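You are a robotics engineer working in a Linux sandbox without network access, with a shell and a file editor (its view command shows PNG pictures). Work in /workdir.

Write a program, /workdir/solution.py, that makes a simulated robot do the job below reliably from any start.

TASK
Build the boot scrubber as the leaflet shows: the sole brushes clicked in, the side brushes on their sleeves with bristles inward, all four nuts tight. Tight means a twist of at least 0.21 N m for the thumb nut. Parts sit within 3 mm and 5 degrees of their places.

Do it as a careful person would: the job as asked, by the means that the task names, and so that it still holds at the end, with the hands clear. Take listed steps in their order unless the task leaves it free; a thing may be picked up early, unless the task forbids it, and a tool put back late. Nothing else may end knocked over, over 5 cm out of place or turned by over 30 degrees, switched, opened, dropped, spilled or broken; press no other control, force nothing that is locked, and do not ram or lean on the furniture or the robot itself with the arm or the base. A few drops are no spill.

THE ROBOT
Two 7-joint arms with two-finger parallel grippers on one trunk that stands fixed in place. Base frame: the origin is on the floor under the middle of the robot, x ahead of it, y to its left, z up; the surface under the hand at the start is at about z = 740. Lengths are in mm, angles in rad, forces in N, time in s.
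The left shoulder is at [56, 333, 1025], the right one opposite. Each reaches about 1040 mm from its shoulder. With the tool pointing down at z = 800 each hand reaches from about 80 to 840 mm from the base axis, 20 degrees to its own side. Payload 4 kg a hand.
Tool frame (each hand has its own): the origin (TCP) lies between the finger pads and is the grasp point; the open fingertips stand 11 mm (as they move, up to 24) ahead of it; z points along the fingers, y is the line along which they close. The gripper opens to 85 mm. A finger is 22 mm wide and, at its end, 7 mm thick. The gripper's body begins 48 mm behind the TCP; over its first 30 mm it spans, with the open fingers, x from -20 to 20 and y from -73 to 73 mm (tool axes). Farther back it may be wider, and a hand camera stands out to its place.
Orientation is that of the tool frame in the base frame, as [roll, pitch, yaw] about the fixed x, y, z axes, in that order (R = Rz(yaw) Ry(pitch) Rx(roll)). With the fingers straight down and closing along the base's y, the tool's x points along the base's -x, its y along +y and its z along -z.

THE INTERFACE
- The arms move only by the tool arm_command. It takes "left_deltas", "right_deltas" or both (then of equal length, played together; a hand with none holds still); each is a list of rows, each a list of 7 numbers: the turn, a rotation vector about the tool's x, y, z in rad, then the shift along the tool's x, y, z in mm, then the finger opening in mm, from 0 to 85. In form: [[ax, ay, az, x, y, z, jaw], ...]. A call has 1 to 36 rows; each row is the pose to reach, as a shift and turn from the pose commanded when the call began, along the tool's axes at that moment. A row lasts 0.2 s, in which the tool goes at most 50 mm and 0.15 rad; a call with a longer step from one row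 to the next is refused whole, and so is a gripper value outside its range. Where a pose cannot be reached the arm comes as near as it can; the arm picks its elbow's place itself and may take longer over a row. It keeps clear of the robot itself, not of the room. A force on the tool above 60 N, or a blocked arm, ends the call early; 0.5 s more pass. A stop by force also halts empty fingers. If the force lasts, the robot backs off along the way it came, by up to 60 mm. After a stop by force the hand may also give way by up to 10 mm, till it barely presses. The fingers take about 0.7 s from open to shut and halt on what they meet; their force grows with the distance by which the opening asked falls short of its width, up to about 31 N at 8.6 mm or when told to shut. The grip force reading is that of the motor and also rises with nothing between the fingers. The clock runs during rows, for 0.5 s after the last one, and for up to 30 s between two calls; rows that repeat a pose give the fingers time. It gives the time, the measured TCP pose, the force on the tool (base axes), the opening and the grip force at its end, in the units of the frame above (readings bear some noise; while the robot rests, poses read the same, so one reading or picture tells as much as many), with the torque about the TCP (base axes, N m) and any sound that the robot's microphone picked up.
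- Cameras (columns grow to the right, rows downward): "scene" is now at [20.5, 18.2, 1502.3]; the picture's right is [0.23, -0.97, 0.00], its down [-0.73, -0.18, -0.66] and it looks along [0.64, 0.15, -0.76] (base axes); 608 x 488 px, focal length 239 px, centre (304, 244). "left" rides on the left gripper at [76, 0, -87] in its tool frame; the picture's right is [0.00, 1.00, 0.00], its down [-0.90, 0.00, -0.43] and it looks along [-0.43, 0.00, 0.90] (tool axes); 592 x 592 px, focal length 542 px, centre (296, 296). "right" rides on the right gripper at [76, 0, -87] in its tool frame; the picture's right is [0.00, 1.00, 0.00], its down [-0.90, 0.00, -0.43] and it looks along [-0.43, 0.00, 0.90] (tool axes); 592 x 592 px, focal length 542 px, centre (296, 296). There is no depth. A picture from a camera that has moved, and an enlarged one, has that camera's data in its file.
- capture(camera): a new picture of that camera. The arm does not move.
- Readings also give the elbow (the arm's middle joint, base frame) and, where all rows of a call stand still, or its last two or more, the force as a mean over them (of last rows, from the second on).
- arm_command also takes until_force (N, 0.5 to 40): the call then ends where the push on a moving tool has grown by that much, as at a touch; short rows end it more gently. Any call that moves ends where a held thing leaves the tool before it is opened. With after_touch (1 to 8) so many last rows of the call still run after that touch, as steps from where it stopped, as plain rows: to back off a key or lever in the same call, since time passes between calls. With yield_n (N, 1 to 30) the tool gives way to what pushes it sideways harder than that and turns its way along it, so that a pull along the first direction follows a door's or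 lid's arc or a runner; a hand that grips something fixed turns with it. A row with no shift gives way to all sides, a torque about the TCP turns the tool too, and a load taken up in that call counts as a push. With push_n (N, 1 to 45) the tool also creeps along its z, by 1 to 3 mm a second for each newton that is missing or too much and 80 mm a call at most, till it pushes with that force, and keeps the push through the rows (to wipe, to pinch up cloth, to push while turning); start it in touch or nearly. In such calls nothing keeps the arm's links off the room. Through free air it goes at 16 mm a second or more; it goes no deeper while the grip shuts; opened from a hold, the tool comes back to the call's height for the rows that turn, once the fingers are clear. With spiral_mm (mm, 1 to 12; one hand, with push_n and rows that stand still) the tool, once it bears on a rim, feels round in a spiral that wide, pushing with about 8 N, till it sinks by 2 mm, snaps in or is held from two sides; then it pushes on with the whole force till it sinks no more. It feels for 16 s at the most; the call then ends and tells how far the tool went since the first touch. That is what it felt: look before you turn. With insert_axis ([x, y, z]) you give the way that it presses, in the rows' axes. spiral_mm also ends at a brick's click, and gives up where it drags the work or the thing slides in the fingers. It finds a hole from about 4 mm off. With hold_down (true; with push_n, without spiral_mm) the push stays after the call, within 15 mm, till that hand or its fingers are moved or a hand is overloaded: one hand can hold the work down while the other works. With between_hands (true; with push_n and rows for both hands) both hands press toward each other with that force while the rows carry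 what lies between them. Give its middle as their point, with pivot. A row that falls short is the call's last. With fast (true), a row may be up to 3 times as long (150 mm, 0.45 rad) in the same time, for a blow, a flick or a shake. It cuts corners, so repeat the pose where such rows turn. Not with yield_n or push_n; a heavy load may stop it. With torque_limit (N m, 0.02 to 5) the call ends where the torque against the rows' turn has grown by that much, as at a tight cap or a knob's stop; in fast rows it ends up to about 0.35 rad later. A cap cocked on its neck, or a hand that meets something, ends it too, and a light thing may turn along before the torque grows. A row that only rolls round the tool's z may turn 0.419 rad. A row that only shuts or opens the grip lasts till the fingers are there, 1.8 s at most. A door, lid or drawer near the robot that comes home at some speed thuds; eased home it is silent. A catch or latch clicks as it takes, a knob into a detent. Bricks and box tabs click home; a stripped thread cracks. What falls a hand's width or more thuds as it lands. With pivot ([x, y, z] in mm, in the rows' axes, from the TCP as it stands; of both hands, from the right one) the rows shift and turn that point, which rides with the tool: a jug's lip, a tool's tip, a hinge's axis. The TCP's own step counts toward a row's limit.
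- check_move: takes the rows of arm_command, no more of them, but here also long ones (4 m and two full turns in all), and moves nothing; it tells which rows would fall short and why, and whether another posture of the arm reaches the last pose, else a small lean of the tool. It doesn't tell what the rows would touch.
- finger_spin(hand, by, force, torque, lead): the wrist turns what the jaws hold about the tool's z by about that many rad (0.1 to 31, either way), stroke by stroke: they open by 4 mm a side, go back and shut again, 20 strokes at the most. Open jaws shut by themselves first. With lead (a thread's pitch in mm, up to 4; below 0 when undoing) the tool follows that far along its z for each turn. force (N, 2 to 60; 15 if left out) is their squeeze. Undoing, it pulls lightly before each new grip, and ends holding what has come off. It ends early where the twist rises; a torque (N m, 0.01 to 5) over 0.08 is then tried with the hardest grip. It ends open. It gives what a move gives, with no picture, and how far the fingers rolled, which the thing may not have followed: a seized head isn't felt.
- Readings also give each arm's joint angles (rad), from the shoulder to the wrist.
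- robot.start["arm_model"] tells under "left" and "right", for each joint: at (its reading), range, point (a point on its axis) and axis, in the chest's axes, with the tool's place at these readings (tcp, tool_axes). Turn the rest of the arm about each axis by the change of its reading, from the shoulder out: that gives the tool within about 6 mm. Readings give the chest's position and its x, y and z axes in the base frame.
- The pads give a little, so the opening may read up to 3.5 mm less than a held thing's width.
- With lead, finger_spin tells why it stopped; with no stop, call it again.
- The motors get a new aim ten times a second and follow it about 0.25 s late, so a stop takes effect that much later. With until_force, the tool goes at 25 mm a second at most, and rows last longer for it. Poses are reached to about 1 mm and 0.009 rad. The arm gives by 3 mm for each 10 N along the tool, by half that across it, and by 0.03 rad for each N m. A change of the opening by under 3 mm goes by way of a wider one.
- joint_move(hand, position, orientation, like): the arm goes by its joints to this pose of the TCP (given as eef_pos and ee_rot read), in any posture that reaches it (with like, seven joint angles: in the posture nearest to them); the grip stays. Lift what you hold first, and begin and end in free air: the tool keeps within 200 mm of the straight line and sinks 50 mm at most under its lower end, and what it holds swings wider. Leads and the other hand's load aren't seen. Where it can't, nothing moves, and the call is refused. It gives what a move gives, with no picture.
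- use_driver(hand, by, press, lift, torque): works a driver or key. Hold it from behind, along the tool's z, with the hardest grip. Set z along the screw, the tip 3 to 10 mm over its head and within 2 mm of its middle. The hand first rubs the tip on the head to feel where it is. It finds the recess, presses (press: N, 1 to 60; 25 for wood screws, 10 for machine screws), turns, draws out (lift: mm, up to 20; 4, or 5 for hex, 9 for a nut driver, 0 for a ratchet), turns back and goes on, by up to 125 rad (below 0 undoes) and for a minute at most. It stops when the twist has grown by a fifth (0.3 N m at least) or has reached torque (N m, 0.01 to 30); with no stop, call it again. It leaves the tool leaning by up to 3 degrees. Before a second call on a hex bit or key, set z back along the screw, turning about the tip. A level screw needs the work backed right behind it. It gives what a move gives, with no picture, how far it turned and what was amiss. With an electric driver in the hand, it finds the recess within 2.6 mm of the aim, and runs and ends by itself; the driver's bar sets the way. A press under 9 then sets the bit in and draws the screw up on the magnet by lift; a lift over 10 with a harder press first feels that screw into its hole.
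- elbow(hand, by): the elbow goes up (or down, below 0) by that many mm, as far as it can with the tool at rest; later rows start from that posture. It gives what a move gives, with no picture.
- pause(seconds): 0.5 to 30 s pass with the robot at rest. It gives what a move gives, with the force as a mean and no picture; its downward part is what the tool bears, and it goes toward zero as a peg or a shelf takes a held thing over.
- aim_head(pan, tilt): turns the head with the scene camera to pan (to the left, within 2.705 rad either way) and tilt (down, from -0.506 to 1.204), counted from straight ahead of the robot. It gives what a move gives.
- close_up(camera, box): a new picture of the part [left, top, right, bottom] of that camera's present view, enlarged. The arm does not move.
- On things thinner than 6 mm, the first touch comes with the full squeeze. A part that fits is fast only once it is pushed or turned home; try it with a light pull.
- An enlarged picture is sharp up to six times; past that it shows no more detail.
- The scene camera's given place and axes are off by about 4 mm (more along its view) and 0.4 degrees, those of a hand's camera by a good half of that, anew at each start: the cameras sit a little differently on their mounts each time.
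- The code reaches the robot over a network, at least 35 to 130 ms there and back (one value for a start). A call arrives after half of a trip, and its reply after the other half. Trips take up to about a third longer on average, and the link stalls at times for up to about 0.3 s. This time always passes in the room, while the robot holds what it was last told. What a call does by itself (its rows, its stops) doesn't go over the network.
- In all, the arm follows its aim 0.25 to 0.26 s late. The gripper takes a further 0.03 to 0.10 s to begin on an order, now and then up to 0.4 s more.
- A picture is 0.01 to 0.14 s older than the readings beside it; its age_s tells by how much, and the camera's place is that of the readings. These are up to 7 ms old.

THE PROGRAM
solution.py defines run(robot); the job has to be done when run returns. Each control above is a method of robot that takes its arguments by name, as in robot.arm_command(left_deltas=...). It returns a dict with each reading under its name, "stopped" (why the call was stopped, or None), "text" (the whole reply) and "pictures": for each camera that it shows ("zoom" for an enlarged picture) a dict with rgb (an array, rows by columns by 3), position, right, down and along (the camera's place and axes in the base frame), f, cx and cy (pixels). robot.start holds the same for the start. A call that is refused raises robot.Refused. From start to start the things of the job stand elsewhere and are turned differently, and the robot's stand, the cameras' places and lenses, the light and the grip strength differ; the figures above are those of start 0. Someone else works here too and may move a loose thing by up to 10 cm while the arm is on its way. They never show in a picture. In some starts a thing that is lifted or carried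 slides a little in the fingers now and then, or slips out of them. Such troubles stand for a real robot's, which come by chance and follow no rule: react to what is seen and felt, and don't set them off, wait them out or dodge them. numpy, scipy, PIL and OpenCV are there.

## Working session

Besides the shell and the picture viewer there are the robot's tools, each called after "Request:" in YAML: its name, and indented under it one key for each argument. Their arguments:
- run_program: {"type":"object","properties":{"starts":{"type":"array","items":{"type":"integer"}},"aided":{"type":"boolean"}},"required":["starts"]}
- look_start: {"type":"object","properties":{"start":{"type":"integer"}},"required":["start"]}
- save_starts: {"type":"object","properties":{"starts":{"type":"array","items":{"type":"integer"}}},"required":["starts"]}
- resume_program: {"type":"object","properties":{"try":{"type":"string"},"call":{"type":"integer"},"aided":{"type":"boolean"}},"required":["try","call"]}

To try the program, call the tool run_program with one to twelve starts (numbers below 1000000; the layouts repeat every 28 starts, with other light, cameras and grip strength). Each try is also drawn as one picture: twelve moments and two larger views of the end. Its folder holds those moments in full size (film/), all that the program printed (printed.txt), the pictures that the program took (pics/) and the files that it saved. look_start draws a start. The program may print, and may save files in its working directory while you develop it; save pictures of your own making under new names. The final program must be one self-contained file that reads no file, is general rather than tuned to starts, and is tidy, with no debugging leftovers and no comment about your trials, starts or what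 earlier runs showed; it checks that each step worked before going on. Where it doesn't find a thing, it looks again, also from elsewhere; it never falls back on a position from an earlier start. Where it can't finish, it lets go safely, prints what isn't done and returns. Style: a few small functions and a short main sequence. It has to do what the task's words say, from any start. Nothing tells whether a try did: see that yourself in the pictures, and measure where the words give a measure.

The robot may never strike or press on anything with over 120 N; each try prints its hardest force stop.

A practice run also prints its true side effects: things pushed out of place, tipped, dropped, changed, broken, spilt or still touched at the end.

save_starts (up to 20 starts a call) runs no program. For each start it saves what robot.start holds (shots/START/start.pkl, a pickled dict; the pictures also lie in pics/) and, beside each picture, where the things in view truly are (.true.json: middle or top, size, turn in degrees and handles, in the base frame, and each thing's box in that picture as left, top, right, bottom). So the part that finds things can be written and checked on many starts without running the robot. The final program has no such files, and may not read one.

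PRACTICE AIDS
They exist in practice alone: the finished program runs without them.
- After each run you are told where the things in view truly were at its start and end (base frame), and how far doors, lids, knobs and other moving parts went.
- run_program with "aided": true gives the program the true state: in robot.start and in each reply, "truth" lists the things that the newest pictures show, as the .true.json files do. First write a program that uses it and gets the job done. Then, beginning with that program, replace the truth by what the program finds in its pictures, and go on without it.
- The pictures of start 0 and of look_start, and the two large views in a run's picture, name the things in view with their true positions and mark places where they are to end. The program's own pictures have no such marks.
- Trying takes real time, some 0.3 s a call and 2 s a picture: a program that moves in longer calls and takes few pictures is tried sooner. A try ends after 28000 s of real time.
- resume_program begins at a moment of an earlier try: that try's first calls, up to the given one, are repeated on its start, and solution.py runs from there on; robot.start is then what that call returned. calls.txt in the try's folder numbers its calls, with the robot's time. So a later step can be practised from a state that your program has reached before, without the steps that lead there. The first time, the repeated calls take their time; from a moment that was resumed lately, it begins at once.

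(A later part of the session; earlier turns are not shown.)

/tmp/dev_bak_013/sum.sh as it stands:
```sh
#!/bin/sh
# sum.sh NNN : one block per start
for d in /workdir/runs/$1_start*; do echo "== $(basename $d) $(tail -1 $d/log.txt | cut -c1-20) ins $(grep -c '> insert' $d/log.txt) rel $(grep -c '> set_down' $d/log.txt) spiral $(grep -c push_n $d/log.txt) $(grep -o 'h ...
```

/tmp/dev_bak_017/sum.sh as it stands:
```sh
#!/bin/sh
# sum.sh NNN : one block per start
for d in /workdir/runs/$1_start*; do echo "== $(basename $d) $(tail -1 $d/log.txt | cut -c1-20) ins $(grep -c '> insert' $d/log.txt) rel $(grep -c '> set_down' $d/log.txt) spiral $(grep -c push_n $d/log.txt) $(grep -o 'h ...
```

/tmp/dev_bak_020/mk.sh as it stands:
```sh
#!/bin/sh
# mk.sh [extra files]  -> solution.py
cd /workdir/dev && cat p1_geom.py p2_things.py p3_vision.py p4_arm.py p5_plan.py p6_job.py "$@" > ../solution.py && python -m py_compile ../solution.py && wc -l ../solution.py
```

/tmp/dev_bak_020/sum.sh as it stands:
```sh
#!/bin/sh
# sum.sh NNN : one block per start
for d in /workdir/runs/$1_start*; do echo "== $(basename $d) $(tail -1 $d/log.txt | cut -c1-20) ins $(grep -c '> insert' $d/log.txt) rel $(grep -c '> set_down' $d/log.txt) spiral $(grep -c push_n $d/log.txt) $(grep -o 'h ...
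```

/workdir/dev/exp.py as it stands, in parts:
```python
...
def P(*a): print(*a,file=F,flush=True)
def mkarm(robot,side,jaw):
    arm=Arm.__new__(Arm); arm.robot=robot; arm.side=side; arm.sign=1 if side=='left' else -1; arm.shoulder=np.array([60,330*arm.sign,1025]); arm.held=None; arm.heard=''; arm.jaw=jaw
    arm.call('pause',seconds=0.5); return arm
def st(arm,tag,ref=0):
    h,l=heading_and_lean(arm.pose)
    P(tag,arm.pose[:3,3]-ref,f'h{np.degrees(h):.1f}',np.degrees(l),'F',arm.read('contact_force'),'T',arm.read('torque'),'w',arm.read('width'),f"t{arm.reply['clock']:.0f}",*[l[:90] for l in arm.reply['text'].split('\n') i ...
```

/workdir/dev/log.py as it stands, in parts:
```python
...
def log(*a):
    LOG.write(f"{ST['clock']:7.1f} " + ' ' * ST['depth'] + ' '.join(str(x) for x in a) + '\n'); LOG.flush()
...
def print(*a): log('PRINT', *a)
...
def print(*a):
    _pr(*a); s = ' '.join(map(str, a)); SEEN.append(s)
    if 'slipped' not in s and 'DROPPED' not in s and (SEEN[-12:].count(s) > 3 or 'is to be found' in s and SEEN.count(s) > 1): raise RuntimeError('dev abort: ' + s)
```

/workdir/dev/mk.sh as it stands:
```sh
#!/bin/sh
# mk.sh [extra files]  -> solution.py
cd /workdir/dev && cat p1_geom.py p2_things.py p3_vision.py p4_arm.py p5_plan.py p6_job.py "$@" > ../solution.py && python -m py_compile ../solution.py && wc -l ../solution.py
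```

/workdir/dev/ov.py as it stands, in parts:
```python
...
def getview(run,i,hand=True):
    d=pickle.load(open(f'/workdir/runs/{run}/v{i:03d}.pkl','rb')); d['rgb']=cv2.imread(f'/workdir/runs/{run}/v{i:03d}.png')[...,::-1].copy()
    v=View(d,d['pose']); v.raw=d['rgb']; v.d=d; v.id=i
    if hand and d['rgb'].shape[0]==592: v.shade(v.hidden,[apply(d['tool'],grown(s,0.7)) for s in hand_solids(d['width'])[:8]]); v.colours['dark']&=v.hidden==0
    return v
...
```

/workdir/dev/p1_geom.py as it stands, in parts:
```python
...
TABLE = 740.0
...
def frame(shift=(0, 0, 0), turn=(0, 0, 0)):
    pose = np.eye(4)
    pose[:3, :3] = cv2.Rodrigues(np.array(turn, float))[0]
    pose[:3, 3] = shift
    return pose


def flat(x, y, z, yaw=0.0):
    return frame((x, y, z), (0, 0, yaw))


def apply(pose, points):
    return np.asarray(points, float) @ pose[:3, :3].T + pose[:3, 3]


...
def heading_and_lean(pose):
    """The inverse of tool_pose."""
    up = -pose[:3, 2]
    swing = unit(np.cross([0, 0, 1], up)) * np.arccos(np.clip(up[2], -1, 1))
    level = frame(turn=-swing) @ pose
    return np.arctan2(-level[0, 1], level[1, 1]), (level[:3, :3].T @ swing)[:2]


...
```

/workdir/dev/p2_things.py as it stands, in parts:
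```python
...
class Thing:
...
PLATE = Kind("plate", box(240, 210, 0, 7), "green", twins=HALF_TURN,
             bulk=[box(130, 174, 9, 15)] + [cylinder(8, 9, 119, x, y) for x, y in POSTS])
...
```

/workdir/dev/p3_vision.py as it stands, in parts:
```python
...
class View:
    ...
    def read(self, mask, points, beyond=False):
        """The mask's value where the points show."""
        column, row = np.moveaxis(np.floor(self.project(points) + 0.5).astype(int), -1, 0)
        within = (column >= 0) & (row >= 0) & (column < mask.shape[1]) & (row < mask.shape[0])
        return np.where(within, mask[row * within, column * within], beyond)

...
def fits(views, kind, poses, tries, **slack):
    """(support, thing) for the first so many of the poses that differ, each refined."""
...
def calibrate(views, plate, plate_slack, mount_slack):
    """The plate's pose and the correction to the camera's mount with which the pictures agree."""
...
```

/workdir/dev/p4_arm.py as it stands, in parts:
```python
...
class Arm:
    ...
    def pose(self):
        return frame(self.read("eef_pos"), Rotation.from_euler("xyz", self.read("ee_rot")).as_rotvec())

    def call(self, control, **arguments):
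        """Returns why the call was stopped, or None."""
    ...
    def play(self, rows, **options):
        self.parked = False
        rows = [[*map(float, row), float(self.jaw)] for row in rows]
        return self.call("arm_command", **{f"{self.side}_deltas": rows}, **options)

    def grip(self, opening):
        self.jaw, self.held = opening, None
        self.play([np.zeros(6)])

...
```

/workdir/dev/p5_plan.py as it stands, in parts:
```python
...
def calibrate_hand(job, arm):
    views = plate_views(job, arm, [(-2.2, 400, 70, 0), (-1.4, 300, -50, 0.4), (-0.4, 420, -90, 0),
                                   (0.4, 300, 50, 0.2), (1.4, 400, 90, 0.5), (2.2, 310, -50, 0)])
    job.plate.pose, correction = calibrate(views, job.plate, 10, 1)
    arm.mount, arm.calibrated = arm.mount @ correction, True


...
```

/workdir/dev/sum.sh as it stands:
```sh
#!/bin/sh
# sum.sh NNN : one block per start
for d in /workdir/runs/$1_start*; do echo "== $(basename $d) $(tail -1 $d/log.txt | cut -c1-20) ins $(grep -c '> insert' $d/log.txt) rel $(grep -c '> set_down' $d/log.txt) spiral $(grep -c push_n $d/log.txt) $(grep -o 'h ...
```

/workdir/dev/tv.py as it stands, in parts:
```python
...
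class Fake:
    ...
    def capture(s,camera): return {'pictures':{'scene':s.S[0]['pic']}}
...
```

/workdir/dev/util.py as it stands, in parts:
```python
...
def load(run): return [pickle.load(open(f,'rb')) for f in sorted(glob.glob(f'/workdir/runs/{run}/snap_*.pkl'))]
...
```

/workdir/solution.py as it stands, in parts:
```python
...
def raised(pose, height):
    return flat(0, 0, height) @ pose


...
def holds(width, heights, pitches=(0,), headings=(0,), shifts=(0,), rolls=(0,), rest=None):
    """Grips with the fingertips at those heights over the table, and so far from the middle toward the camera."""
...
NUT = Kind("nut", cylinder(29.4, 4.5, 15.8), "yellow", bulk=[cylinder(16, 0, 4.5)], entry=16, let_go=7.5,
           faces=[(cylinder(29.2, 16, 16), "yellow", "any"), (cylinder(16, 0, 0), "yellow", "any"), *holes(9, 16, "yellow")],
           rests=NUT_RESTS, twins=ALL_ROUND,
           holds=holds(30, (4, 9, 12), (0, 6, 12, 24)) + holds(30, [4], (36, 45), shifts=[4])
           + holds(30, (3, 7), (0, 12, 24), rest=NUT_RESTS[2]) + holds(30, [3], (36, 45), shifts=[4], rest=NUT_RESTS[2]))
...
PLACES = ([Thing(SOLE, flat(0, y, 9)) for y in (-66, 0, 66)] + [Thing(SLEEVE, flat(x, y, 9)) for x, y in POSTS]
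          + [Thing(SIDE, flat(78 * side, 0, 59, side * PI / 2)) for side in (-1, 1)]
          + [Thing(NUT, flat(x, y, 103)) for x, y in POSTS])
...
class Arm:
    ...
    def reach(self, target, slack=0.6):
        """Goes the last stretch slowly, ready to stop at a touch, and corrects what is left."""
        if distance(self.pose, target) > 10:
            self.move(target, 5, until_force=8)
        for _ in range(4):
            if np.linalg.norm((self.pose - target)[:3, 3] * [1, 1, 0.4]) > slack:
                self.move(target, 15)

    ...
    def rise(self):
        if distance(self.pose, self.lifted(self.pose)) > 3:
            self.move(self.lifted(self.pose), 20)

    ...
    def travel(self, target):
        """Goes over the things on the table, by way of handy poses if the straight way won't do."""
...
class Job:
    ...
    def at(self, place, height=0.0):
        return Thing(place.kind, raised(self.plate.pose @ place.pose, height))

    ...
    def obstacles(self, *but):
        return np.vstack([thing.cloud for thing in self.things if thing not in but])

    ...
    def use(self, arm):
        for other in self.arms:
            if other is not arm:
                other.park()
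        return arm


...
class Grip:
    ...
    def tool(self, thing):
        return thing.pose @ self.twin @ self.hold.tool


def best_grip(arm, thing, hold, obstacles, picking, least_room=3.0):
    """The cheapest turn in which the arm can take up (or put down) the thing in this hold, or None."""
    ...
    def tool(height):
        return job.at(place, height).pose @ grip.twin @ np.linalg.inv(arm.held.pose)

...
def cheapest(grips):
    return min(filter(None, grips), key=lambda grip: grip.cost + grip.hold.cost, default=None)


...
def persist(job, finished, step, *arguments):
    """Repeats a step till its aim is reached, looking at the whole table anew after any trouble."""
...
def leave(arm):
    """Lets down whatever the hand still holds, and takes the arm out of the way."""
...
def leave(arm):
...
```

```bash
cd /workdir; cat > dev/thc.py <<'E'
"""thc.py K run...: hand calibration with a made-up further error of the mount and of the plate; how far it ends from the run's own"""
import sys,glob,time; runs=sys.argv[2:]; K=float(sys.argv[1]); sys.argv=['x']
exec(open('/workdir/dev/ov.py').read().split("if __name__")[0])
rng=np.random.default_rng(int(K*10)+len(runs))
for run in runs:
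    F=[f for f in pickle.load(open(f'/workdir/runs/{run}/fits.pkl','rb')) if f['kind']=='plate' and len(f['ids'])>=4][:2]; out=[]
    for f in F:
        V=[getview(run,i) for i in f['ids']]; T=[t for t in V[0].d['truth'] if t['name']=='scrubber plate'][0]
        true=flat(*T['centre'][:2],TABLE,np.radians(T['yaw'])); res=[]
        for k in (0,K):
            err=rng.normal(size=6)*[2.3,2.3,5,.004,.004,.004]*k; E=frame(err[:3],err[3:])
            for v,c in zip(V,f['cams']): v.pose=c@E
            try: p,c=calibrate(V,Thing(PLATE,true@flat(*rng.normal(size=2)*12*(k>0),0,rng.normal()*.02)),10,SLACK)
            except Trouble: res=None; break
            res.append((p,E@c))
        out.append('FAIL' if res is None else f"m{res[0][1][:3,3].round(1)} e{err[:3].round()} plate {np.linalg.norm((res[0][0]-res[1][0])[:3,3]):.2f} at200 {(apply(res[0][1],(0,0,200))-apply(res[1][1],(0,0,200))).round(1)}")
    print(run,*out,sep=' | ',flush=True)
E
sed -i 's/^rng=/SLACK=float(__import__("os").environ.get("S",1)); rng=/' dev/thc.py
(S=1 python dev/thc.py 1.5 020_start5{6,7,8,9} 020_start6{0,1,2} > /tmp/c1.txt 2>&1 &) ; S=3 python dev/thc.py 1.5 020_start5{6,7,8,9} 020_start6{0,1,2} >/tmp/c2.txt 2>&1; sleep 5; cat /tmp/c1.txt /tmp/c2.txt
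```

```text
020_start56 | m[0.7 2.3 4.2] e[-2.  2.  9.] plate 0.02 at200 [ 0.3 -0.5 -0.2] | m[-0.4 -0.2 -2.4] e[ 1. -3. -7.] plate 0.01 at200 [-0.  -0.3 -0. ]
020_start57 | m[-0.1 -2.3  4.8] e[ 6.  3. 14.] plate 0.02 at200 [-0.1 -0.6 -0.2] | m[-0.7  0.6  6.6] e[-2. -3. -4.] plate 0.01 at200 [-0.   0.2  0.1]
020_start58 | m[0.4 0.1 1.4] e[  1.  -2. -20.] plate 0.03 at200 [-0.1 -0.1  0. ] | m[-1.9 -0.9  2. ] e[-2. -0. -3.] plate 0.00 at200 [ 0.2  0.  -0. ]
020_start59 | m[-1.8 -3.  -0.7] e[-1. -6. -8.] plate 0.01 at200 [-0.2  0.5  0.2] | m[-1.4  1.2 -0.4] e[-1.  1.  8.] plate 0.02 at200 [-0.  -0.3 -0.1]
020_start60 | m[1.2 1.3 1.5] e[  0.  -0. -10.] plate 0.00 at200 [ 0.1 -0.1 -0. ] | m[1.3 0.8 1.4] e[-0.  1. -3.] plate 0.01 at200 [0.1 0.1 0. ]
020_start61 | m[-0.3 -0.1 -2.8] e[-5. -2.  5.] plate 0.01 at200 [-0.1  0.2  0.1] | m[-0.4  0.3 -1.2] e[2. 1. 7.] plate 0.00 at200 [-0.2 -0.  -0. ]
020_start62 | m[-1.7  0.3  1.8] e[ 7. -1. 12.] plate 0.02 at200 [-0.4 -0.1 -0.1] | m[ 1.2 -0.8  0.9] e[-2. -1. -3.] plate 0.00 at200 [-0.  -0.1 -0. ]
020_start56 | m[0.7 2.9 4.3] e[-2.  2.  9.] plate 0.01 at200 [ 0.  -0.1 -0. ] | m[-0.2 -0.4 -2.4] e[ 1. -3. -7.] plate 0.30 at200 [ 0.4 -0.7 -0. ]
020_start57 | m[-0.2 -2.7  4.8] e[ 6.  3. 14.] plate 0.00 at200 [-0.  -0.1 -0. ] | m[-0.5  0.7  6.6] e[-2. -3. -4.] plate 0.00 at200 [-0.  0.  0.]
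020_start58 | m[0.4 0.4 1.4] e[  1.  -2. -20.] plate 0.01 at200 [-0. -0.  0.] | m[-1.9 -0.9  2. ] e[-2. -0. -3.] plate 0.00 at200 [ 0.  0. -0.]
020_start59 | m[-1.9 -3.4 -0.7] e[-1. -6. -8.] plate 0.01 at200 [-0.   0.1  0. ] | m[-1.5  1.7 -0.4] e[-1.  1.  8.] plate 0.00 at200 [-0. -0. -0.]
020_start60 | m[1.3 1.3 1.5] e[  0.  -0. -10.] plate 0.00 at200 [ 0. -0. -0.] | m[1.3 0.7 1.4] e[-0.  1. -3.] plate 0.00 at200 [0. 0. 0.]
020_start61 | m[-0.3  0.1 -2.8] e[-5. -2.  5.] plate 0.01 at200 [-0.  0.  0.] | m[-0.3  0.3 -1.2] e[2. 1. 7.] plate 0.00 at200 [-0. -0. -0.]
020_start62 | m[-1.8  0.3  1.8] e[ 7. -1. 12.] plate 0.01 at200 [-0. -0. -0.] | m[ 1.3 -0.7  0.9] e[-2. -1. -3.] plate 0.01 at200 [-0. -0. -0.]
```

```bash
cd /workdir; sed -i 's/calibrate(views, job.plate, 10, 1)/calibrate(views, job.plate, 10, 2)/' dev/p5_plan.py; grep -n "finge\|> tighten" runs/020_start56/log.txt | cut -c1-260 | head -12; grep -n -i "spin" runs/020_start56/calls.txt | head -5; cat dev/exp.py 2>/dev/null | head -30; grep -h "finge" runs/020_*/log.txt | grep stopped | sed 's/.*fingers rolled/rolled/' | awk '{print $2,$4}' | tr '\n' ';'
```

```text
445:  779.1 > tighten <nut [-92. -66. 103.] y-0.00 t0>
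457:  867.8  . #521 r finge 0  [568.6 -18.6 876.5] h26.9 l[-0.3 -0.5] F [-0.4, -0.6, 0.1] w 44.6 q [0.8, 0.9, 0.6, 1.2, -0.5, 1.2, -2.9] fingers rolled: 16.057 strokes: 6
458:  939.5  . #522 r finge 0  [568.  -18.6 872.8] h26.8 l[ 0.8 -0.4] F [0.0, -0.8, 0.8] w 43.9 q [0.9, 0.9, 0.6, 1.2, -0.5, 1.2, -2.9] fingers rolled: 15.708 strokes: 6
459:  987.6  . #523 r finge 0  [567.7 -18.9 871.7] h-165.4 l[-0.1  1.3] F [-0.7, -0.6, 0.4] w 43.9 q [0.5, 0.8, -0.1, 1.2, 0.1, 1.1, -0.3] fingers rolled: 6.51 strokes: 5 stopped: the twist at the wrist rose to the torque asked for
466:  994.6 > tighten <nut [-92.  66. 103.] y-0.00 t0>
474: 1067.0  . #538 r finge 0  [436.2 -22.  875.5] h16.6 l[0.4 0.2] F [-0.2, -0.2, -0.8] w 45.3 q [1.2, 0.7, 0.8, 1.6, -0.5, 1.1, -3.1] fingers rolled: 16.232 strokes: 6
475: 1126.5  . #539 r finge 0  [436.3 -22.5 873.8] h16.4 l[-0.2  0.5] F [-0.6, 0.1, -0.6] w 44.9 q [1.1, 0.7, 0.8, 1.6, -0.5, 1.0, -3.1] fingers rolled: 12.566 strokes: 5
476: 1189.8  . #540 r finge 0  [436.3 -22.5 872.3] h-177.0 l[-0.1 -0.8] F [-0.4, 0.1, 0.3] w 44.9 q [0.7, 0.6, -0.0, 1.6, 0.0, 0.9, -0.6] fingers rolled: 9.425 strokes: 6 stopped: the twist at the wrist rose to the torque asked for
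483: 1197.2 > tighten <nut [ 92. -66. 103.] y-0.00 t0>
493: 1280.8  . #560 l finge 0  [563.9 164.9 876.3] h-31.0 l[0.5 0. ] F [-0.2, -0.6, 0.0] w 44.8 q [-0.2, 0.9, -0.9, 1.4, 0.7, 1.2, 2.9] fingers rolled: 15.882 strokes: 6
494: 1340.3  . #561 l finge 0  [563.3 164.8 875.6] h-30.7 l[-0.2  0. ] F [0.5, 0.5, -0.9] w 44.8 q [-0.1, 0.9, -0.9, 1.4, 0.7, 1.2, 2.8] fingers rolled: 12.566 strokes: 5
495: 1402.0  . #562 l finge 0  [563.3 165.  873.1] h137.8 l[ 0.1 -0.2] F [-0.2, 0.0, 0.8] w 45.1 q [0.2, 0.7, -0.2, 1.4, 0.1, 1.0, 0.3] fingers rolled: 9.634 strokes: 6 stopped: the twist at the wrist rose to the torque asked for
521:521 867.8 s finger_spin
522:522 939.5 s finger_spin
523:523 987.6 s finger_spin
538:538 1067.0 s finger_spin
539:539 1126.5 s finger_spin

np.set_printoptions(precision=1, suppress=True, linewidth=200)
F=open('log.txt','w')
def P(*a): print(*a,file=F,flush=True)
def mkarm(robot,side,jaw):
    arm=Arm.__new__(Arm); arm.robot=robot; arm.side=side; arm.sign=1 if side=='left' else -1; arm.shoulder=np.array([60,330*arm.sign,1025]); arm.held=None; arm.heard=''; arm.jaw=jaw
    arm.call('pause',seconds=0.5); return arm
def st(arm,tag,ref=0):
    h,l=heading_and_lean(arm.pose)
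    P(tag,arm.pose[:3,3]-ref,f'h{np.degrees(h):.1f}',np.degrees(l),'F',arm.read('contact_force'),'T',arm.read('torque'),'w',arm.read('width'),f"t{arm.reply['clock']:.0f}",*[l[:90] for l in arm.reply['text'].split('\n') if l.startswith(('stop','heard','the ','fingers','strokes'))])
6.51 5;9.425 6;9.634 6;5.986 4;6.51 5;2.182 4;10.577 7;5.986 4;6.301 5;6.074 4;6.301 5;9.233 5;9.652 6;9.652 6;9.896 6;6.283 5;6.946 5;6.493 5;6.964 5;9.634 6;6.51 5;6.946 5;6.283 5;6.301 5;6.318 5;6.51 5;9.634 6;6.301 5;6.283 5;9.652 6;9.652 6;6.301 5;8.954 5;5.847 5;6.51 5;6.51 5;6.964 5;6.301 5;10.14 6;6.301 5;6.964 5;10.577 6;6.283 5;5.62 4;
```

```bash
cd /workdir; cat > /tmp/x.py <<'E'
def run(robot):
    a=mkarm(robot,'right',43)
    def yaw():
        T=robot.capture(camera='right').get('truth') or []
        t=min([t for t in T if t['name']=='thumb nut'],key=lambda t:np.linalg.norm(t['centre']-a.pose[:3,3]))
        pl=[t for t in T if t['name']=='scrubber plate']
        return t['yaw'],t['centre'][2],pl and pl[0]['yaw'], {k:v for k,v in t.items() if k not in ('name','centre','size','yaw','tilt','foot_top_z','box')}
    def tq(n=8):
        v=[]
        for _ in range(n): a.call('pause',seconds=1.0); v.append(a.read('torque')[2])
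        return f"T {np.mean(v):.3f}+-{np.std(v):.3f} h{np.degrees(heading_and_lean(a.pose)[0]):.2f} w{a.read('width')} {a.heard}"
    P('open',tq(12),yaw()); a.call('pause',seconds=10); P(a.reply['text'])
    a.grip(0); P('shut',tq(),yaw())
    for k in range(12):
        a.play([(0,0,0.03,0,0,0)]*2); P('turn',k,tq(),yaw())
    a.grip(43); P('open',tq(),yaw())
    for t in (0.3,0.45,0.6,0.8,1.2):
        a.call('finger_spin',hand='right',by=6,lead=1.25,torque=t); st(a,f'spin {t}'); a.jaw=43; P(yaw())
E
cat dev/p1_geom.py dev/p2_things.py dev/p3_vision.py dev/p4_arm.py dev/exp.py /tmp/x.py > solution.py; python -c "import solution"
```

```text
(no output)
```

Request:
resume_program:
  try: "020_start56"
  call: 523
  aided: true

```text
start 56: the program ran to its end; ended at 1038 s after 165 calls; force stops 0; side effects: none; picture: runs/021_start56/film.png
truly, at the start (base frame, mm): scrubber plate middle [500.0, 72.0, 799.0], turned -89.0 degrees; side brush middle [561.0, -142.0, 762.0], turned -176.0 degrees; side brush middle [447.0, -302.0, 762.0], turned 0.0 degrees; spacer sleeve middle [348.0, 173.0, 765.0], turned 147.0 degrees; spacer sleeve middle [665.0, 168.0, 765.0], turned 142.0 degrees; spacer sleeve middle [326.0, 400.0, 765.0], turned 125.0 degrees; spacer sleeve middle [606.0, 222.0, 765.0], turned 77.0 degrees; sole brush middle [378.0, 351.0, 762.0], turned 94.0 degrees; sole brush middle [484.0, 403.0, 762.0], turned -174.0 degrees; sole brush middle [479.0, 537.0, 762.0], turned 4.0 degrees; thumb nut middle [336.0, 4.0, 748.0], turned 37.0 degrees; thumb nut middle [684.0, 71.0, 748.0], turned -142.0 degrees; thumb nut middle [630.0, -365.0, 748.0], turned 35.0 degrees; thumb nut middle [651.0, 14.0, 748.0], turned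 -16.0 degrees; leaflet middle [839.0, 120.0, 873.0], turned -89.0 degrees
truly, at the end (base frame, mm): scrubber plate middle [500.0, 72.0, 799.0], turned -89.0 degrees; side brush middle [561.0, -142.0, 762.0], turned -176.0 degrees; side brush middle [505.0, 3.0, 805.0], turned 1.0 degrees; spacer sleeve middle [437.0, -22.0, 774.0], turned 138.0 degrees; spacer sleeve middle [432.0, 162.0, 774.0], turned 124.0 degrees; spacer sleeve middle [435.0, -109.0, 750.0], turned -131.0 degrees; spacer sleeve middle [564.0, 165.0, 774.0], turned 15.0 degrees; sole brush middle [500.0, 72.0, 772.0], turned 92.0 degrees; sole brush middle [566.0, 73.0, 772.0], turned 91.0 degrees; sole brush middle [434.0, 70.0, 772.0], turned -89.0 degrees; thumb nut middle [336.0, 4.0, 748.0], turned 37.0 degrees; thumb nut middle [684.0, 71.0, 748.0], turned -142.0 degrees; thumb nut middle [630.0, -365.0, 748.0], turned 35.0 degrees; thumb nut middle [651.0, 14.0, 748.0], turned -16.0 degrees; leaflet middle [839.0, 120.0, 873.0], turned -89.0 degrees
```

```bash
cd /workdir; cat > dev/twist.py <<'E'

# ---- DEV: how twist grows with the nut's turn
def _run(robot):
    job = Job(robot)
    for arm in job.arms:
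        persist(job, lambda: arm.calibrated, calibrate_hand, arm)
    job.surveyed = False
    for count, place in enumerate(PLACES[3:11]):
        persist(job, lambda: len(job.filled) > count, advance, place.kind)
    for k, place in enumerate([p for p in job.filled if p.kind is NUT]):
        persist(job, lambda: place in job.tight, tighten, place)
        grip = cheapest(best_grip(a, job.at(place, NUT.let_go), NUT.holds[0], job.obstacles(), False) for a in job.arms)
        a = job.use(grip.arm); a.jaw = 43; tool = raised(grip.tool(job.at(place)), 1.5)
        a.travel(tool); a.reach(tool); a.heard = ''
        def yaw():
            T = robot.capture(camera=a.side).get('truth') or []
            t = min([t for t in T if t['name'] == 'thumb nut'], key=lambda t: np.linalg.norm(t['centre'] - job.at(place).middle), default={})
            return t.get('yaw'), t.get('centre'), [t['yaw'] for t in T if t['name'] == 'scrubber plate']
        def tq(n=8):
            v = []
            for _ in range(n): a.call('pause', seconds=0.5); v.append(a.read('torque')[2])
            return f"T {np.mean(v):.3f}+-{np.std(v):.3f} h{np.degrees(heading_and_lean(a.pose)[0]):.2f} w{a.read('width')} f{a.read('finger_force')} {a.heard}"
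        log('TORQUE open', tq(12), yaw())
        if k == 0:
            a.grip(0); log('TORQUE shut', tq(), yaw())
            for j in range(10):
                a.play([(0, 0, 0.02 + 0.01 * j, 0, 0, 0)] * 2); log('TORQUE turn', j, tq(), yaw())
            a.grip(43); log('TORQUE open', tq(), yaw())
        else:
            for t in (0.3, 0.3, 0.4, 0.5, 0.7, 1.0, 1.5):
                a.call('finger_spin', hand=a.side, by=5, lead=1.25, torque=t); a.jaw = 43
                log('TORQUE spin', t, yaw(), a.heard, [l for l in a.reply['text'].split('\n') if l.startswith(('stop', 'the ', 'fingers', 'strokes'))])
        a.rise()
    for arm in job.arms: leave(arm)
E
dev/mk.sh log.py twist.py; python -c "import solution"; tail -5 solution.py
```

```text
1415 ../solution.py
            for t in (0.3, 0.3, 0.4, 0.5, 0.7, 1.0, 1.5):
                a.call('finger_spin', hand=a.side, by=5, lead=1.25, torque=t); a.jaw = 43
                log('TORQUE spin', t, yaw(), a.heard, [l for l in a.reply['text'].split('\n') if l.startswith(('stop', 'the ', 'fingers', 'strokes'))])
        a.rise()
    for arm in job.arms: leave(arm)
```

Request:
run_program:
  starts: [56,57,69]
  aided: true

```text
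start 56: the program ran to its end; ended at 1303 s after 574 calls; force stops 0; side effects: none; picture: runs/022_start56/film.png
truly, at the start (base frame, mm): scrubber plate middle [500.0, 72.0, 799.0], turned -89.0 degrees; side brush middle [561.0, -142.0, 762.0], turned -176.0 degrees; side brush middle [447.0, -302.0, 762.0], turned 0.0 degrees; spacer sleeve middle [348.0, 173.0, 765.0], turned 147.0 degrees; spacer sleeve middle [665.0, 168.0, 765.0], turned 142.0 degrees; spacer sleeve middle [326.0, 400.0, 765.0], turned 125.0 degrees; spacer sleeve middle [606.0, 222.0, 765.0], turned 77.0 degrees; sole brush middle [378.0, 351.0, 762.0], turned 94.0 degrees; sole brush middle [484.0, 403.0, 762.0], turned -174.0 degrees; sole brush middle [479.0, 537.0, 762.0], turned 4.0 degrees; thumb nut middle [336.0, 4.0, 748.0], turned 37.0 degrees; thumb nut middle [684.0, 71.0, 748.0], turned -142.0 degrees; thumb nut middle [630.0, -365.0, 748.0], turned 35.0 degrees; thumb nut middle [651.0, 14.0, 748.0], turned -16.0 degrees; leaflet middle [839.0, 120.0, 873.0], turned -89.0 degrees
truly, at the end (base frame, mm): scrubber plate middle [499.0, 71.0, 799.0], turned -88.0 degrees; side brush middle [497.0, 149.0, 821.0], turned -178.0 degrees; side brush middle [502.0, -6.0, 821.0], turned 2.0 degrees; spacer sleeve middle [569.0, -18.0, 774.0], turned 120.0 degrees; spacer sleeve middle [431.0, 161.0, 774.0], turned 140.0 degrees; spacer sleeve middle [436.0, -23.0, 774.0], turned -3.0 degrees; sole brush middle [378.0, 351.0, 762.0], turned 94.0 degrees; sole brush middle [484.0, 403.0, 762.0], turned -174.0 degrees; sole brush middle [479.0, 537.0, 762.0], turned 4.0 degrees; thumb nut middle [431.0, 162.0, 851.0], turned 61.0 degrees; thumb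 nut middle [684.0, 71.0, 748.0], turned -142.0 degrees; thumb nut middle [436.0, -22.0, 851.0], turned -11.0 degrees; thumb nut middle [651.0, 14.0, 748.0], turned -16.0 degrees

start 57: the program ran to its end; ended at 1418 s after 640 calls; force stops 0; side effects: none; picture: runs/022_start57/film.png
truly, at the start (base frame, mm): scrubber plate middle [585.0, -103.0, 799.0], turned -92.0 degrees; side brush middle [539.0, -274.0, 762.0], turned -1.0 degrees; side brush middle [605.0, -540.0, 762.0], turned 16.0 degrees; spacer sleeve middle [436.0, 287.0, 765.0], turned -160.0 degrees; spacer sleeve middle [426.0, -38.0, 765.0], turned -41.0 degrees; spacer sleeve middle [790.0, -38.0, 765.0], turned -31.0 degrees; spacer sleeve middle [870.0, 179.0, 765.0], turned 130.0 degrees; sole brush middle [738.0, 89.0, 762.0], turned -93.0 degrees; sole brush middle [609.0, 99.0, 762.0], turned -43.0 degrees; sole brush middle [454.0, 215.0, 762.0], turned 156.0 degrees; thumb nut middle [750.0, -271.0, 748.0], turned 38.0 degrees; thumb nut middle [667.0, -401.0, 748.0], turned -61.0 degrees; thumb nut middle [615.0, -390.0, 748.0], turned -83.0 degrees; thumb nut middle [758.0, -336.0, 748.0], turned 110.0 degrees
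truly, at the end (base frame, mm): scrubber plate middle [585.0, -104.0, 799.0], turned -92.0 degrees; side brush middle [588.0, -26.0, 821.0], turned 178.0 degrees; side brush middle [582.0, -183.0, 821.0], turned -2.0 degrees; spacer sleeve middle [522.0, -10.0, 774.0], turned 98.0 degrees; spacer sleeve middle [517.0, -194.0, 774.0], turned -50.0 degrees; spacer sleeve middle [655.0, -14.0, 774.0], turned -24.0 degrees; spacer sleeve middle [649.0, -198.0, 774.0], turned 39.0 degrees; sole brush middle [738.0, 89.0, 762.0], turned -93.0 degrees; sole brush middle [609.0, 99.0, 762.0], turned -43.0 degrees; sole brush middle [454.0, 215.0, 762.0], turned 156.0 degrees; thumb nut middle [750.0, -271.0, 748.0], turned 38.0 degrees; thumb nut middle [648.0, -198.0, 851.0], turned -96.0 degrees; thumb nut middle [516.0, -194.0, 851.0], turned -102.0 degrees; thumb nut middle [758.0, -336.0, 748.0], turned 110.0 degrees

start 69: the program ran to its end; ended at 1340 s after 570 calls; force stops 0; side effects: none; picture: runs/022_start69/film.png
truly, at the start (base frame, mm): scrubber plate middle [487.0, 53.0, 799.0], turned -92.0 degrees; side brush middle [492.0, -149.0, 762.0], turned 171.0 degrees; side brush middle [519.0, -352.0, 762.0], turned 70.0 degrees; spacer sleeve middle [456.0, 395.0, 765.0], turned -101.0 degrees; spacer sleeve middle [482.0, 525.0, 750.0], turned 177.0 degrees; spacer sleeve middle [700.0, 365.0, 765.0], turned 141.0 degrees; spacer sleeve middle [381.0, 524.0, 765.0], turned 53.0 degrees; sole brush middle [467.0, 293.0, 762.0], turned -117.0 degrees; sole brush middle [664.0, 302.0, 762.0], turned -174.0 degrees; sole brush middle [693.0, 110.0, 762.0], turned -54.0 degrees; thumb nut middle [729.0, -204.0, 748.0],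 turned -38.0 degrees; thumb nut middle [740.0, -126.0, 748.0], turned 39.0 degrees; thumb nut middle [734.0, -63.0, 748.0], turned -60.0 degrees; thumb nut middle [646.0, -117.0, 748.0], turned -23.0 degrees
truly, at the end (base frame, mm): scrubber plate middle [487.0, 52.0, 799.0], turned -92.0 degrees; side brush middle [489.0, 131.0, 821.0], turned 178.0 degrees; side brush middle [485.0, -26.0, 821.0], turned -2.0 degrees; spacer sleeve middle [418.0, -37.0, 774.0], turned -155.0 degrees; spacer sleeve middle [556.0, 142.0, 774.0], turned 173.0 degrees; sole brush middle [467.0, 293.0, 762.0], turned -117.0 degrees; sole brush middle [664.0, 302.0, 762.0], turned -174.0 degrees; sole brush middle [693.0, 110.0, 762.0], turned -54.0 degrees; thumb nut middle [549.0, -42.0, 851.0], turned -103.0 degrees; thumb nut middle [740.0, -126.0, 748.0], turned 39.0 degrees; thumb nut middle [734.0, -63.0, 748.0], turned -60.0 degrees; thumb nut middle [417.0, -37.0, 851.0], turned -73.0 degrees
```

```bash
cd /workdir; dev/sum.sh 022; for d in runs/022_*; do echo $d; grep "TORQUE" $d/log.txt | cut -c9-230; done
```

```text
== 022_start56  1303.2 cpu 61.43393 ins 8 rel 0 spiral 0 
== 022_start57  1417.5 cpu 66.85885 ins 8 rel 3 spiral 0 
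== 022_start69  1339.9 cpu 58.30578 ins 8 rel 1 spiral 0 
runs/022_start56
TORQUE open T 0.008+-0.020 h-133.76 w43.1 f0.0  (-9.0, [436.0, -22.0, 851.0], [-88.0])
TORQUE shut T 0.021+-0.096 h-133.76 w30.2 f29.0  (-9.0, [436.0, -22.0, 851.0], [-88.0])
TORQUE turn 0 T 0.008+-0.102 h-134.68 w30.2 f28.6  (-9.0, [436.0, -22.0, 851.0], [-88.0])
TORQUE turn 1 T 0.011+-0.084 h-136.51 w30.2 f28.7  (-9.0, [436.0, -22.0, 851.0], [-88.0])
TORQUE turn 2 T -0.076+-0.100 h-138.80 w30.2 f29.1  (-9.0, [436.0, -22.0, 851.0], [-88.0])
TORQUE turn 3 T -0.029+-0.096 h-141.78 w29.2 f28.4  (-8.0, [436.0, -22.0, 851.0], [-88.0])
TORQUE turn 4 T -0.108+-0.099 h-145.11 w29.3 f29.0  (-8.0, [436.0, -22.0, 851.0], [-88.0])
TORQUE turn 5 T -0.110+-0.091 h-149.00 w28.7 f28.9  (-7.0, [436.0, -22.0, 851.0], [-88.0])
TORQUE turn 6 T 0.151+-0.077 h-153.41 w28.7 f28.6  (-8.0, [436.0, -22.0, 851.0], [-88.0])
TORQUE turn 7 T 0.246+-0.092 h-158.51 w29.2 f28.7  (-11.0, [436.0, -22.0, 851.0], [-88.0])
TORQUE turn 8 T 0.165+-0.083 h-164.30 w29.4 f29.0  (-11.0, [436.0, -22.0, 851.0], [-88.0])
TORQUE turn 9 T 0.084+-0.096 h-170.60 w29.9 f29.0  (-11.0, [436.0, -22.0, 851.0], [-88.0])
TORQUE open T 0.002+-0.011 h-171.12 w43.5 f0.1  (-11.0, [436.0, -22.0, 851.0], [-88.0])
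TORQUE open T -0.006+-0.017 h158.97 w42.7 f0.1  (68.0, [431.0, 162.0, 851.0], [-88.0])
TORQUE spin 0.3 (67.0, [431.0, 162.0, 851.0], [-88.0])  ['fingers rolled: 0.279', 'strokes: 2', 'stopped: the twist at the wrist rose to the torque asked for']
TORQUE spin 0.3 (66.0, [431.0, 162.0, 851.0], [-88.0])  ['fingers rolled: 2.042', 'strokes: 3', 'stopped: the twist at the wrist rose to the torque asked for']
TORQUE spin 0.4 (65.0, [431.0, 162.0, 851.0], [-88.0])  ['fingers rolled: 0.279', 'strokes: 2', 'stopped: the twist at the wrist rose to the torque asked for']
TORQUE spin 0.5 (64.0, [431.0, 162.0, 851.0], [-88.0])  ['fingers rolled: 4.992', 'strokes: 5']
TORQUE spin 0.7 (63.0, [431.0, 162.0, 851.0], [-88.0])  ['fingers rolled: 4.992', 'strokes: 3']
TORQUE spin 1.0 (62.0, [431.0, 162.0, 851.0], [-88.0])  ['fingers rolled: 4.992', 'strokes: 4']
TORQUE spin 1.5 (61.0, [431.0, 162.0, 851.0], [-88.0])  ['fingers rolled: 3.648', 'strokes: 4', 'stopped: it turns too hard, or the strokes slip, at about 0.42 N m']
runs/022_start57
TORQUE open T -0.012+-0.010 h-158.91 w43.5 f0.0  (-100.0, [517.0, -193.0, 851.0], [-92.0])
TORQUE shut T -0.030+-0.072 h-159.03 w29.9 f20.7  (-100.0, [517.0, -193.0, 851.0], [-92.0])
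TORQUE turn 0 T -0.083+-0.091 h-160.12 w29.6 f21.0  (-100.0, [517.0, -193.0, 851.0], [-92.0])
TORQUE turn 1 T -0.054+-0.079 h-161.89 w29.6 f20.2  (-99.0, [517.0, -193.0, 851.0], [-92.0])
TORQUE turn 2 T -0.048+-0.058 h-164.13 w29.2 f20.8  (-99.0, [517.0, -193.0, 851.0], [-92.0])
TORQUE turn 3 T -0.114+-0.092 h-166.99 w28.8 f20.8  (-98.0, [517.0, -193.0, 851.0], [-92.0])
TORQUE turn 4 T 0.022+-0.104 h-170.49 w28.0 f20.9  (-98.0, [517.0, -193.0, 851.0], [-92.0])
TORQUE turn 5 T 0.105+-0.088 h-174.33 w29.0 f21.0  (-101.0, [517.0, -193.0, 851.0], [-92.0])
TORQUE turn 6 T 0.130+-0.073 h-178.80 w29.2 f20.1  (-101.0, [517.0, -193.0, 851.0], [-92.0])
TORQUE turn 7 T 0.094+-0.059 h175.99 w29.7 f20.3  (-102.0, [517.0, -193.0, 851.0], [-92.0])
TORQUE turn 8 T 0.068+-0.083 h170.32 w29.7 f20.8  (-102.0, [517.0, -193.0, 851.0], [-92.0])
TORQUE turn 9 T 0.009+-0.066 h163.79 w29.7 f20.5  (-102.0, [517.0, -193.0, 851.0], [-92.0])
TORQUE open T 0.003+-0.012 h163.79 w43.4 f0.1  (-102.0, [517.0, -193.0, 851.0], [-92.0])
TORQUE open T -0.007+-0.012 h-158.80 w43.1 f0.1  (-91.0, [649.0, -197.0, 851.0], [-92.0])
TORQUE spin 0.3 (-91.0, [649.0, -197.0, 851.0], [-92.0])  ['fingers rolled: 0.017', 'strokes: 2', 'stopped: the twist at the wrist rose to the torque asked for']
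TORQUE spin 0.3 (-92.0, [649.0, -197.0, 851.0], [-92.0])  ['fingers rolled: 0.017', 'strokes: 2', 'stopped: the twist at the wrist rose to the torque asked for']
TORQUE spin 0.4 (-93.0, [649.0, -197.0, 851.0], [-92.0])  ['fingers rolled: 4.992', 'strokes: 5']
TORQUE spin 0.5 (-94.0, [649.0, -197.0, 851.0], [-92.0])  ['fingers rolled: 4.992', 'strokes: 3']
TORQUE spin 0.7 (-95.0, [648.0, -198.0, 851.0], [-92.0])  ['fingers rolled: 4.992', 'strokes: 3']
TORQUE spin 1.0 (-95.0, [648.0, -198.0, 851.0], [-92.0])  ['fingers rolled: 4.992', 'strokes: 3']
TORQUE spin 1.5 (-96.0, [648.0, -198.0, 851.0], [-92.0])  ['fingers rolled: 4.992', 'strokes: 3']
runs/022_start69
TORQUE open T 0.012+-0.018 h-137.14 w43.8 f0.1  (-70.0, [417.0, -37.0, 851.0], [-92.0])
TORQUE shut T -0.275+-0.060 h-137.37 w28.9 f35.1  (-69.0, [417.0, -37.0, 851.0], [-92.0])
TORQUE turn 0 T 0.020+-0.087 h-138.40 w28.9 f35.1  (-68.0, [417.0, -37.0, 851.0], [-92.0])
TORQUE turn 1 T 0.061+-0.159 h-139.89 w28.7 f34.9  (-68.0, [417.0, -37.0, 851.0], [-92.0])
TORQUE turn 2 T 0.181+-0.088 h-141.90 w28.6 f35.0  (-69.0, [417.0, -37.0, 851.0], [-92.0])
TORQUE turn 3 T 0.179+-0.088 h-144.76 w28.6 f34.6  (-71.0, [417.0, -37.0, 851.0], [-92.0])
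TORQUE turn 4 T 0.259+-0.085 h-148.09 w28.6 f34.6  (-73.0, [417.0, -37.0, 851.0], [-92.0])
TORQUE turn 5 T 0.196+-0.120 h-152.21 w29.3 f34.8  (-74.0, [417.0, -37.0, 851.0], [-92.0])
TORQUE turn 6 T 0.176+-0.108 h-156.91 w29.6 f34.7  (-74.0, [417.0, -37.0, 851.0], [-92.0])
TORQUE turn 7 T 0.100+-0.127 h-162.30 w30.1 f34.5  (-74.0, [417.0, -37.0, 851.0], [-92.0])
TORQUE turn 8 T -0.010+-0.096 h-168.08 w30.1 f34.7  (-74.0, [417.0, -37.0, 851.0], [-92.0])
TORQUE turn 9 T -0.074+-0.127 h-174.27 w29.3 f34.7  (-74.0, [417.0, -37.0, 851.0], [-92.0])
TORQUE open T 0.010+-0.024 h-174.27 w43.6 f0.0  (-74.0, [417.0, -37.0, 851.0], [-92.0])
TORQUE open T -0.012+-0.017 h-137.09 w43.8 f0.0  (-94.0, [549.0, -42.0, 851.0], [-92.0])
TORQUE spin 0.3 (-96.0, [549.0, -42.0, 851.0], [-92.0])  ['fingers rolled: 0.611', 'strokes: 2', 'stopped: the twist at the wrist rose to the torque asked for']
TORQUE spin 0.3 (-97.0, [549.0, -42.0, 851.0], [-92.0])  ['fingers rolled: 1.152', 'strokes: 4', 'stopped: the twist at the wrist rose to the torque asked for']
TORQUE spin 0.4 (-99.0, [549.0, -42.0, 851.0], [-92.0])  ['fingers rolled: 4.887', 'strokes: 8', 'stopped: the twist at the wrist rose to the torque asked for']
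TORQUE spin 0.5 (-100.0, [549.0, -42.0, 851.0], [-92.0])  ['fingers rolled: 4.992', 'strokes: 3']
TORQUE spin 0.7 (-101.0, [549.0, -42.0, 851.0], [-92.0])  ['fingers rolled: 4.992', 'strokes: 3']
TORQUE spin 1.0 (-102.0, [549.0, -42.0, 851.0], [-92.0])  ['fingers rolled: 4.992', 'strokes: 5']
TORQUE spin 1.5 (-103.0, [549.0, -42.0, 851.0], [-92.0])  ['fingers rolled: 4.992', 'strokes: 3']
```

```bash
cd /workdir
python - <<'E'
s=open('/workdir/dev/twist.py').read()
i=s.index("        log('TORQUE open', tq(12)"); j=s.index("        a.rise()\n    for arm")
s=s[:i]+'''        def spin(**k):
            a.call('finger_spin', hand=a.side, **k); a.jaw = 43
            log('TORQUE spin', k, yaw(), a.heard, [l for l in a.reply['text'].split('\\n') if l.startswith(('stop', 'the ', 'fingers', 'strokes'))])
        y0 = yaw()[0]; log('TORQUE final', y0)
        def back(): return (yaw()[0] - y0 + 180) % 360 - 180
        for j in range(6):
            spin(by=-0.35, torque=1.0, force=60)
            if back() > 14: break
        a.grip(43); a.grip(0); b = back()
        if b > 22: a.play([(0, 0, np.radians(b - 20) * (i + 1) / 10, 0, 0, 0) for i in range(10)])
        log('TORQUE shut', tq(), back())
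        for j in range(22):
            a.play([(0, 0, 0.028, 0, 0, 0)] * 2); log('TORQUE turn', j, tq(), back())
        a.grip(43); log('TORQUE open', back())
        for t in (0.3, 0.3, 1.0, 1.0, 1.0):
            spin(by=5, lead=1.25, torque=t)
'''+s[j:]
s=s.replace("a.call('pause', seconds=0.5); v.append","a.call('pause', seconds=0.7); v.append").replace("def tq(n=8)","def tq(n=10)")
s=s.replace("PLACES[3:11]","PLACES[3:10]")
open('/workdir/dev/twist.py','w').write(s)
E
dev/mk.sh log.py twist.py; python -c "import solution"; tail -32 solution.py
```

```text
1421 ../solution.py
        persist(job, lambda: len(job.filled) > count, advance, place.kind)
    for k, place in enumerate([p for p in job.filled if p.kind is NUT]):
        persist(job, lambda: place in job.tight, tighten, place)
        grip = cheapest(best_grip(a, job.at(place, NUT.let_go), NUT.holds[0], job.obstacles(), False) for a in job.arms)
        a = job.use(grip.arm); a.jaw = 43; tool = raised(grip.tool(job.at(place)), 1.5)
        a.travel(tool); a.reach(tool); a.heard = ''
        def yaw():
            T = robot.capture(camera=a.side).get('truth') or []
            t = min([t for t in T if t['name'] == 'thumb nut'], key=lambda t: np.linalg.norm(t['centre'] - job.at(place).middle), default={})
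            return t.get('yaw'), t.get('centre'), [t['yaw'] for t in T if t['name'] == 'scrubber plate']
        def tq(n=10):
            v = []
            for _ in range(n): a.call('pause', seconds=0.7); v.append(a.read('torque')[2])
            return f"T {np.mean(v):.3f}+-{np.std(v):.3f} h{np.degrees(heading_and_lean(a.pose)[0]):.2f} w{a.read('width')} f{a.read('finger_force')} {a.heard}"
        def spin(**k):
            a.call('finger_spin', hand=a.side, **k); a.jaw = 43
            log('TORQUE spin', k, yaw(), a.heard, [l for l in a.reply['text'].split('\n') if l.startswith(('stop', 'the ', 'fingers', 'strokes'))])
        y0 = yaw()[0]; log('TORQUE final', y0)
        def back(): return (yaw()[0] - y0 + 180) % 360 - 180
        for j in range(6):
            spin(by=-0.35, torque=1.0, force=60)
            if back() > 14: break
        a.grip(43); a.grip(0); b = back()
        if b > 22: a.play([(0, 0, np.radians(b - 20) * (i + 1) / 10, 0, 0, 0) for i in range(10)])
        log('TORQUE shut', tq(), back())
        for j in range(22):
            a.play([(0, 0, 0.028, 0, 0, 0)] * 2); log('TORQUE turn', j, tq(), back())
        a.grip(43); log('TORQUE open', back())
        for t in (0.3, 0.3, 1.0, 1.0, 1.0):
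            spin(by=5, lead=1.25, torque=t)
        a.rise()
    for arm in job.arms: leave(arm)
```

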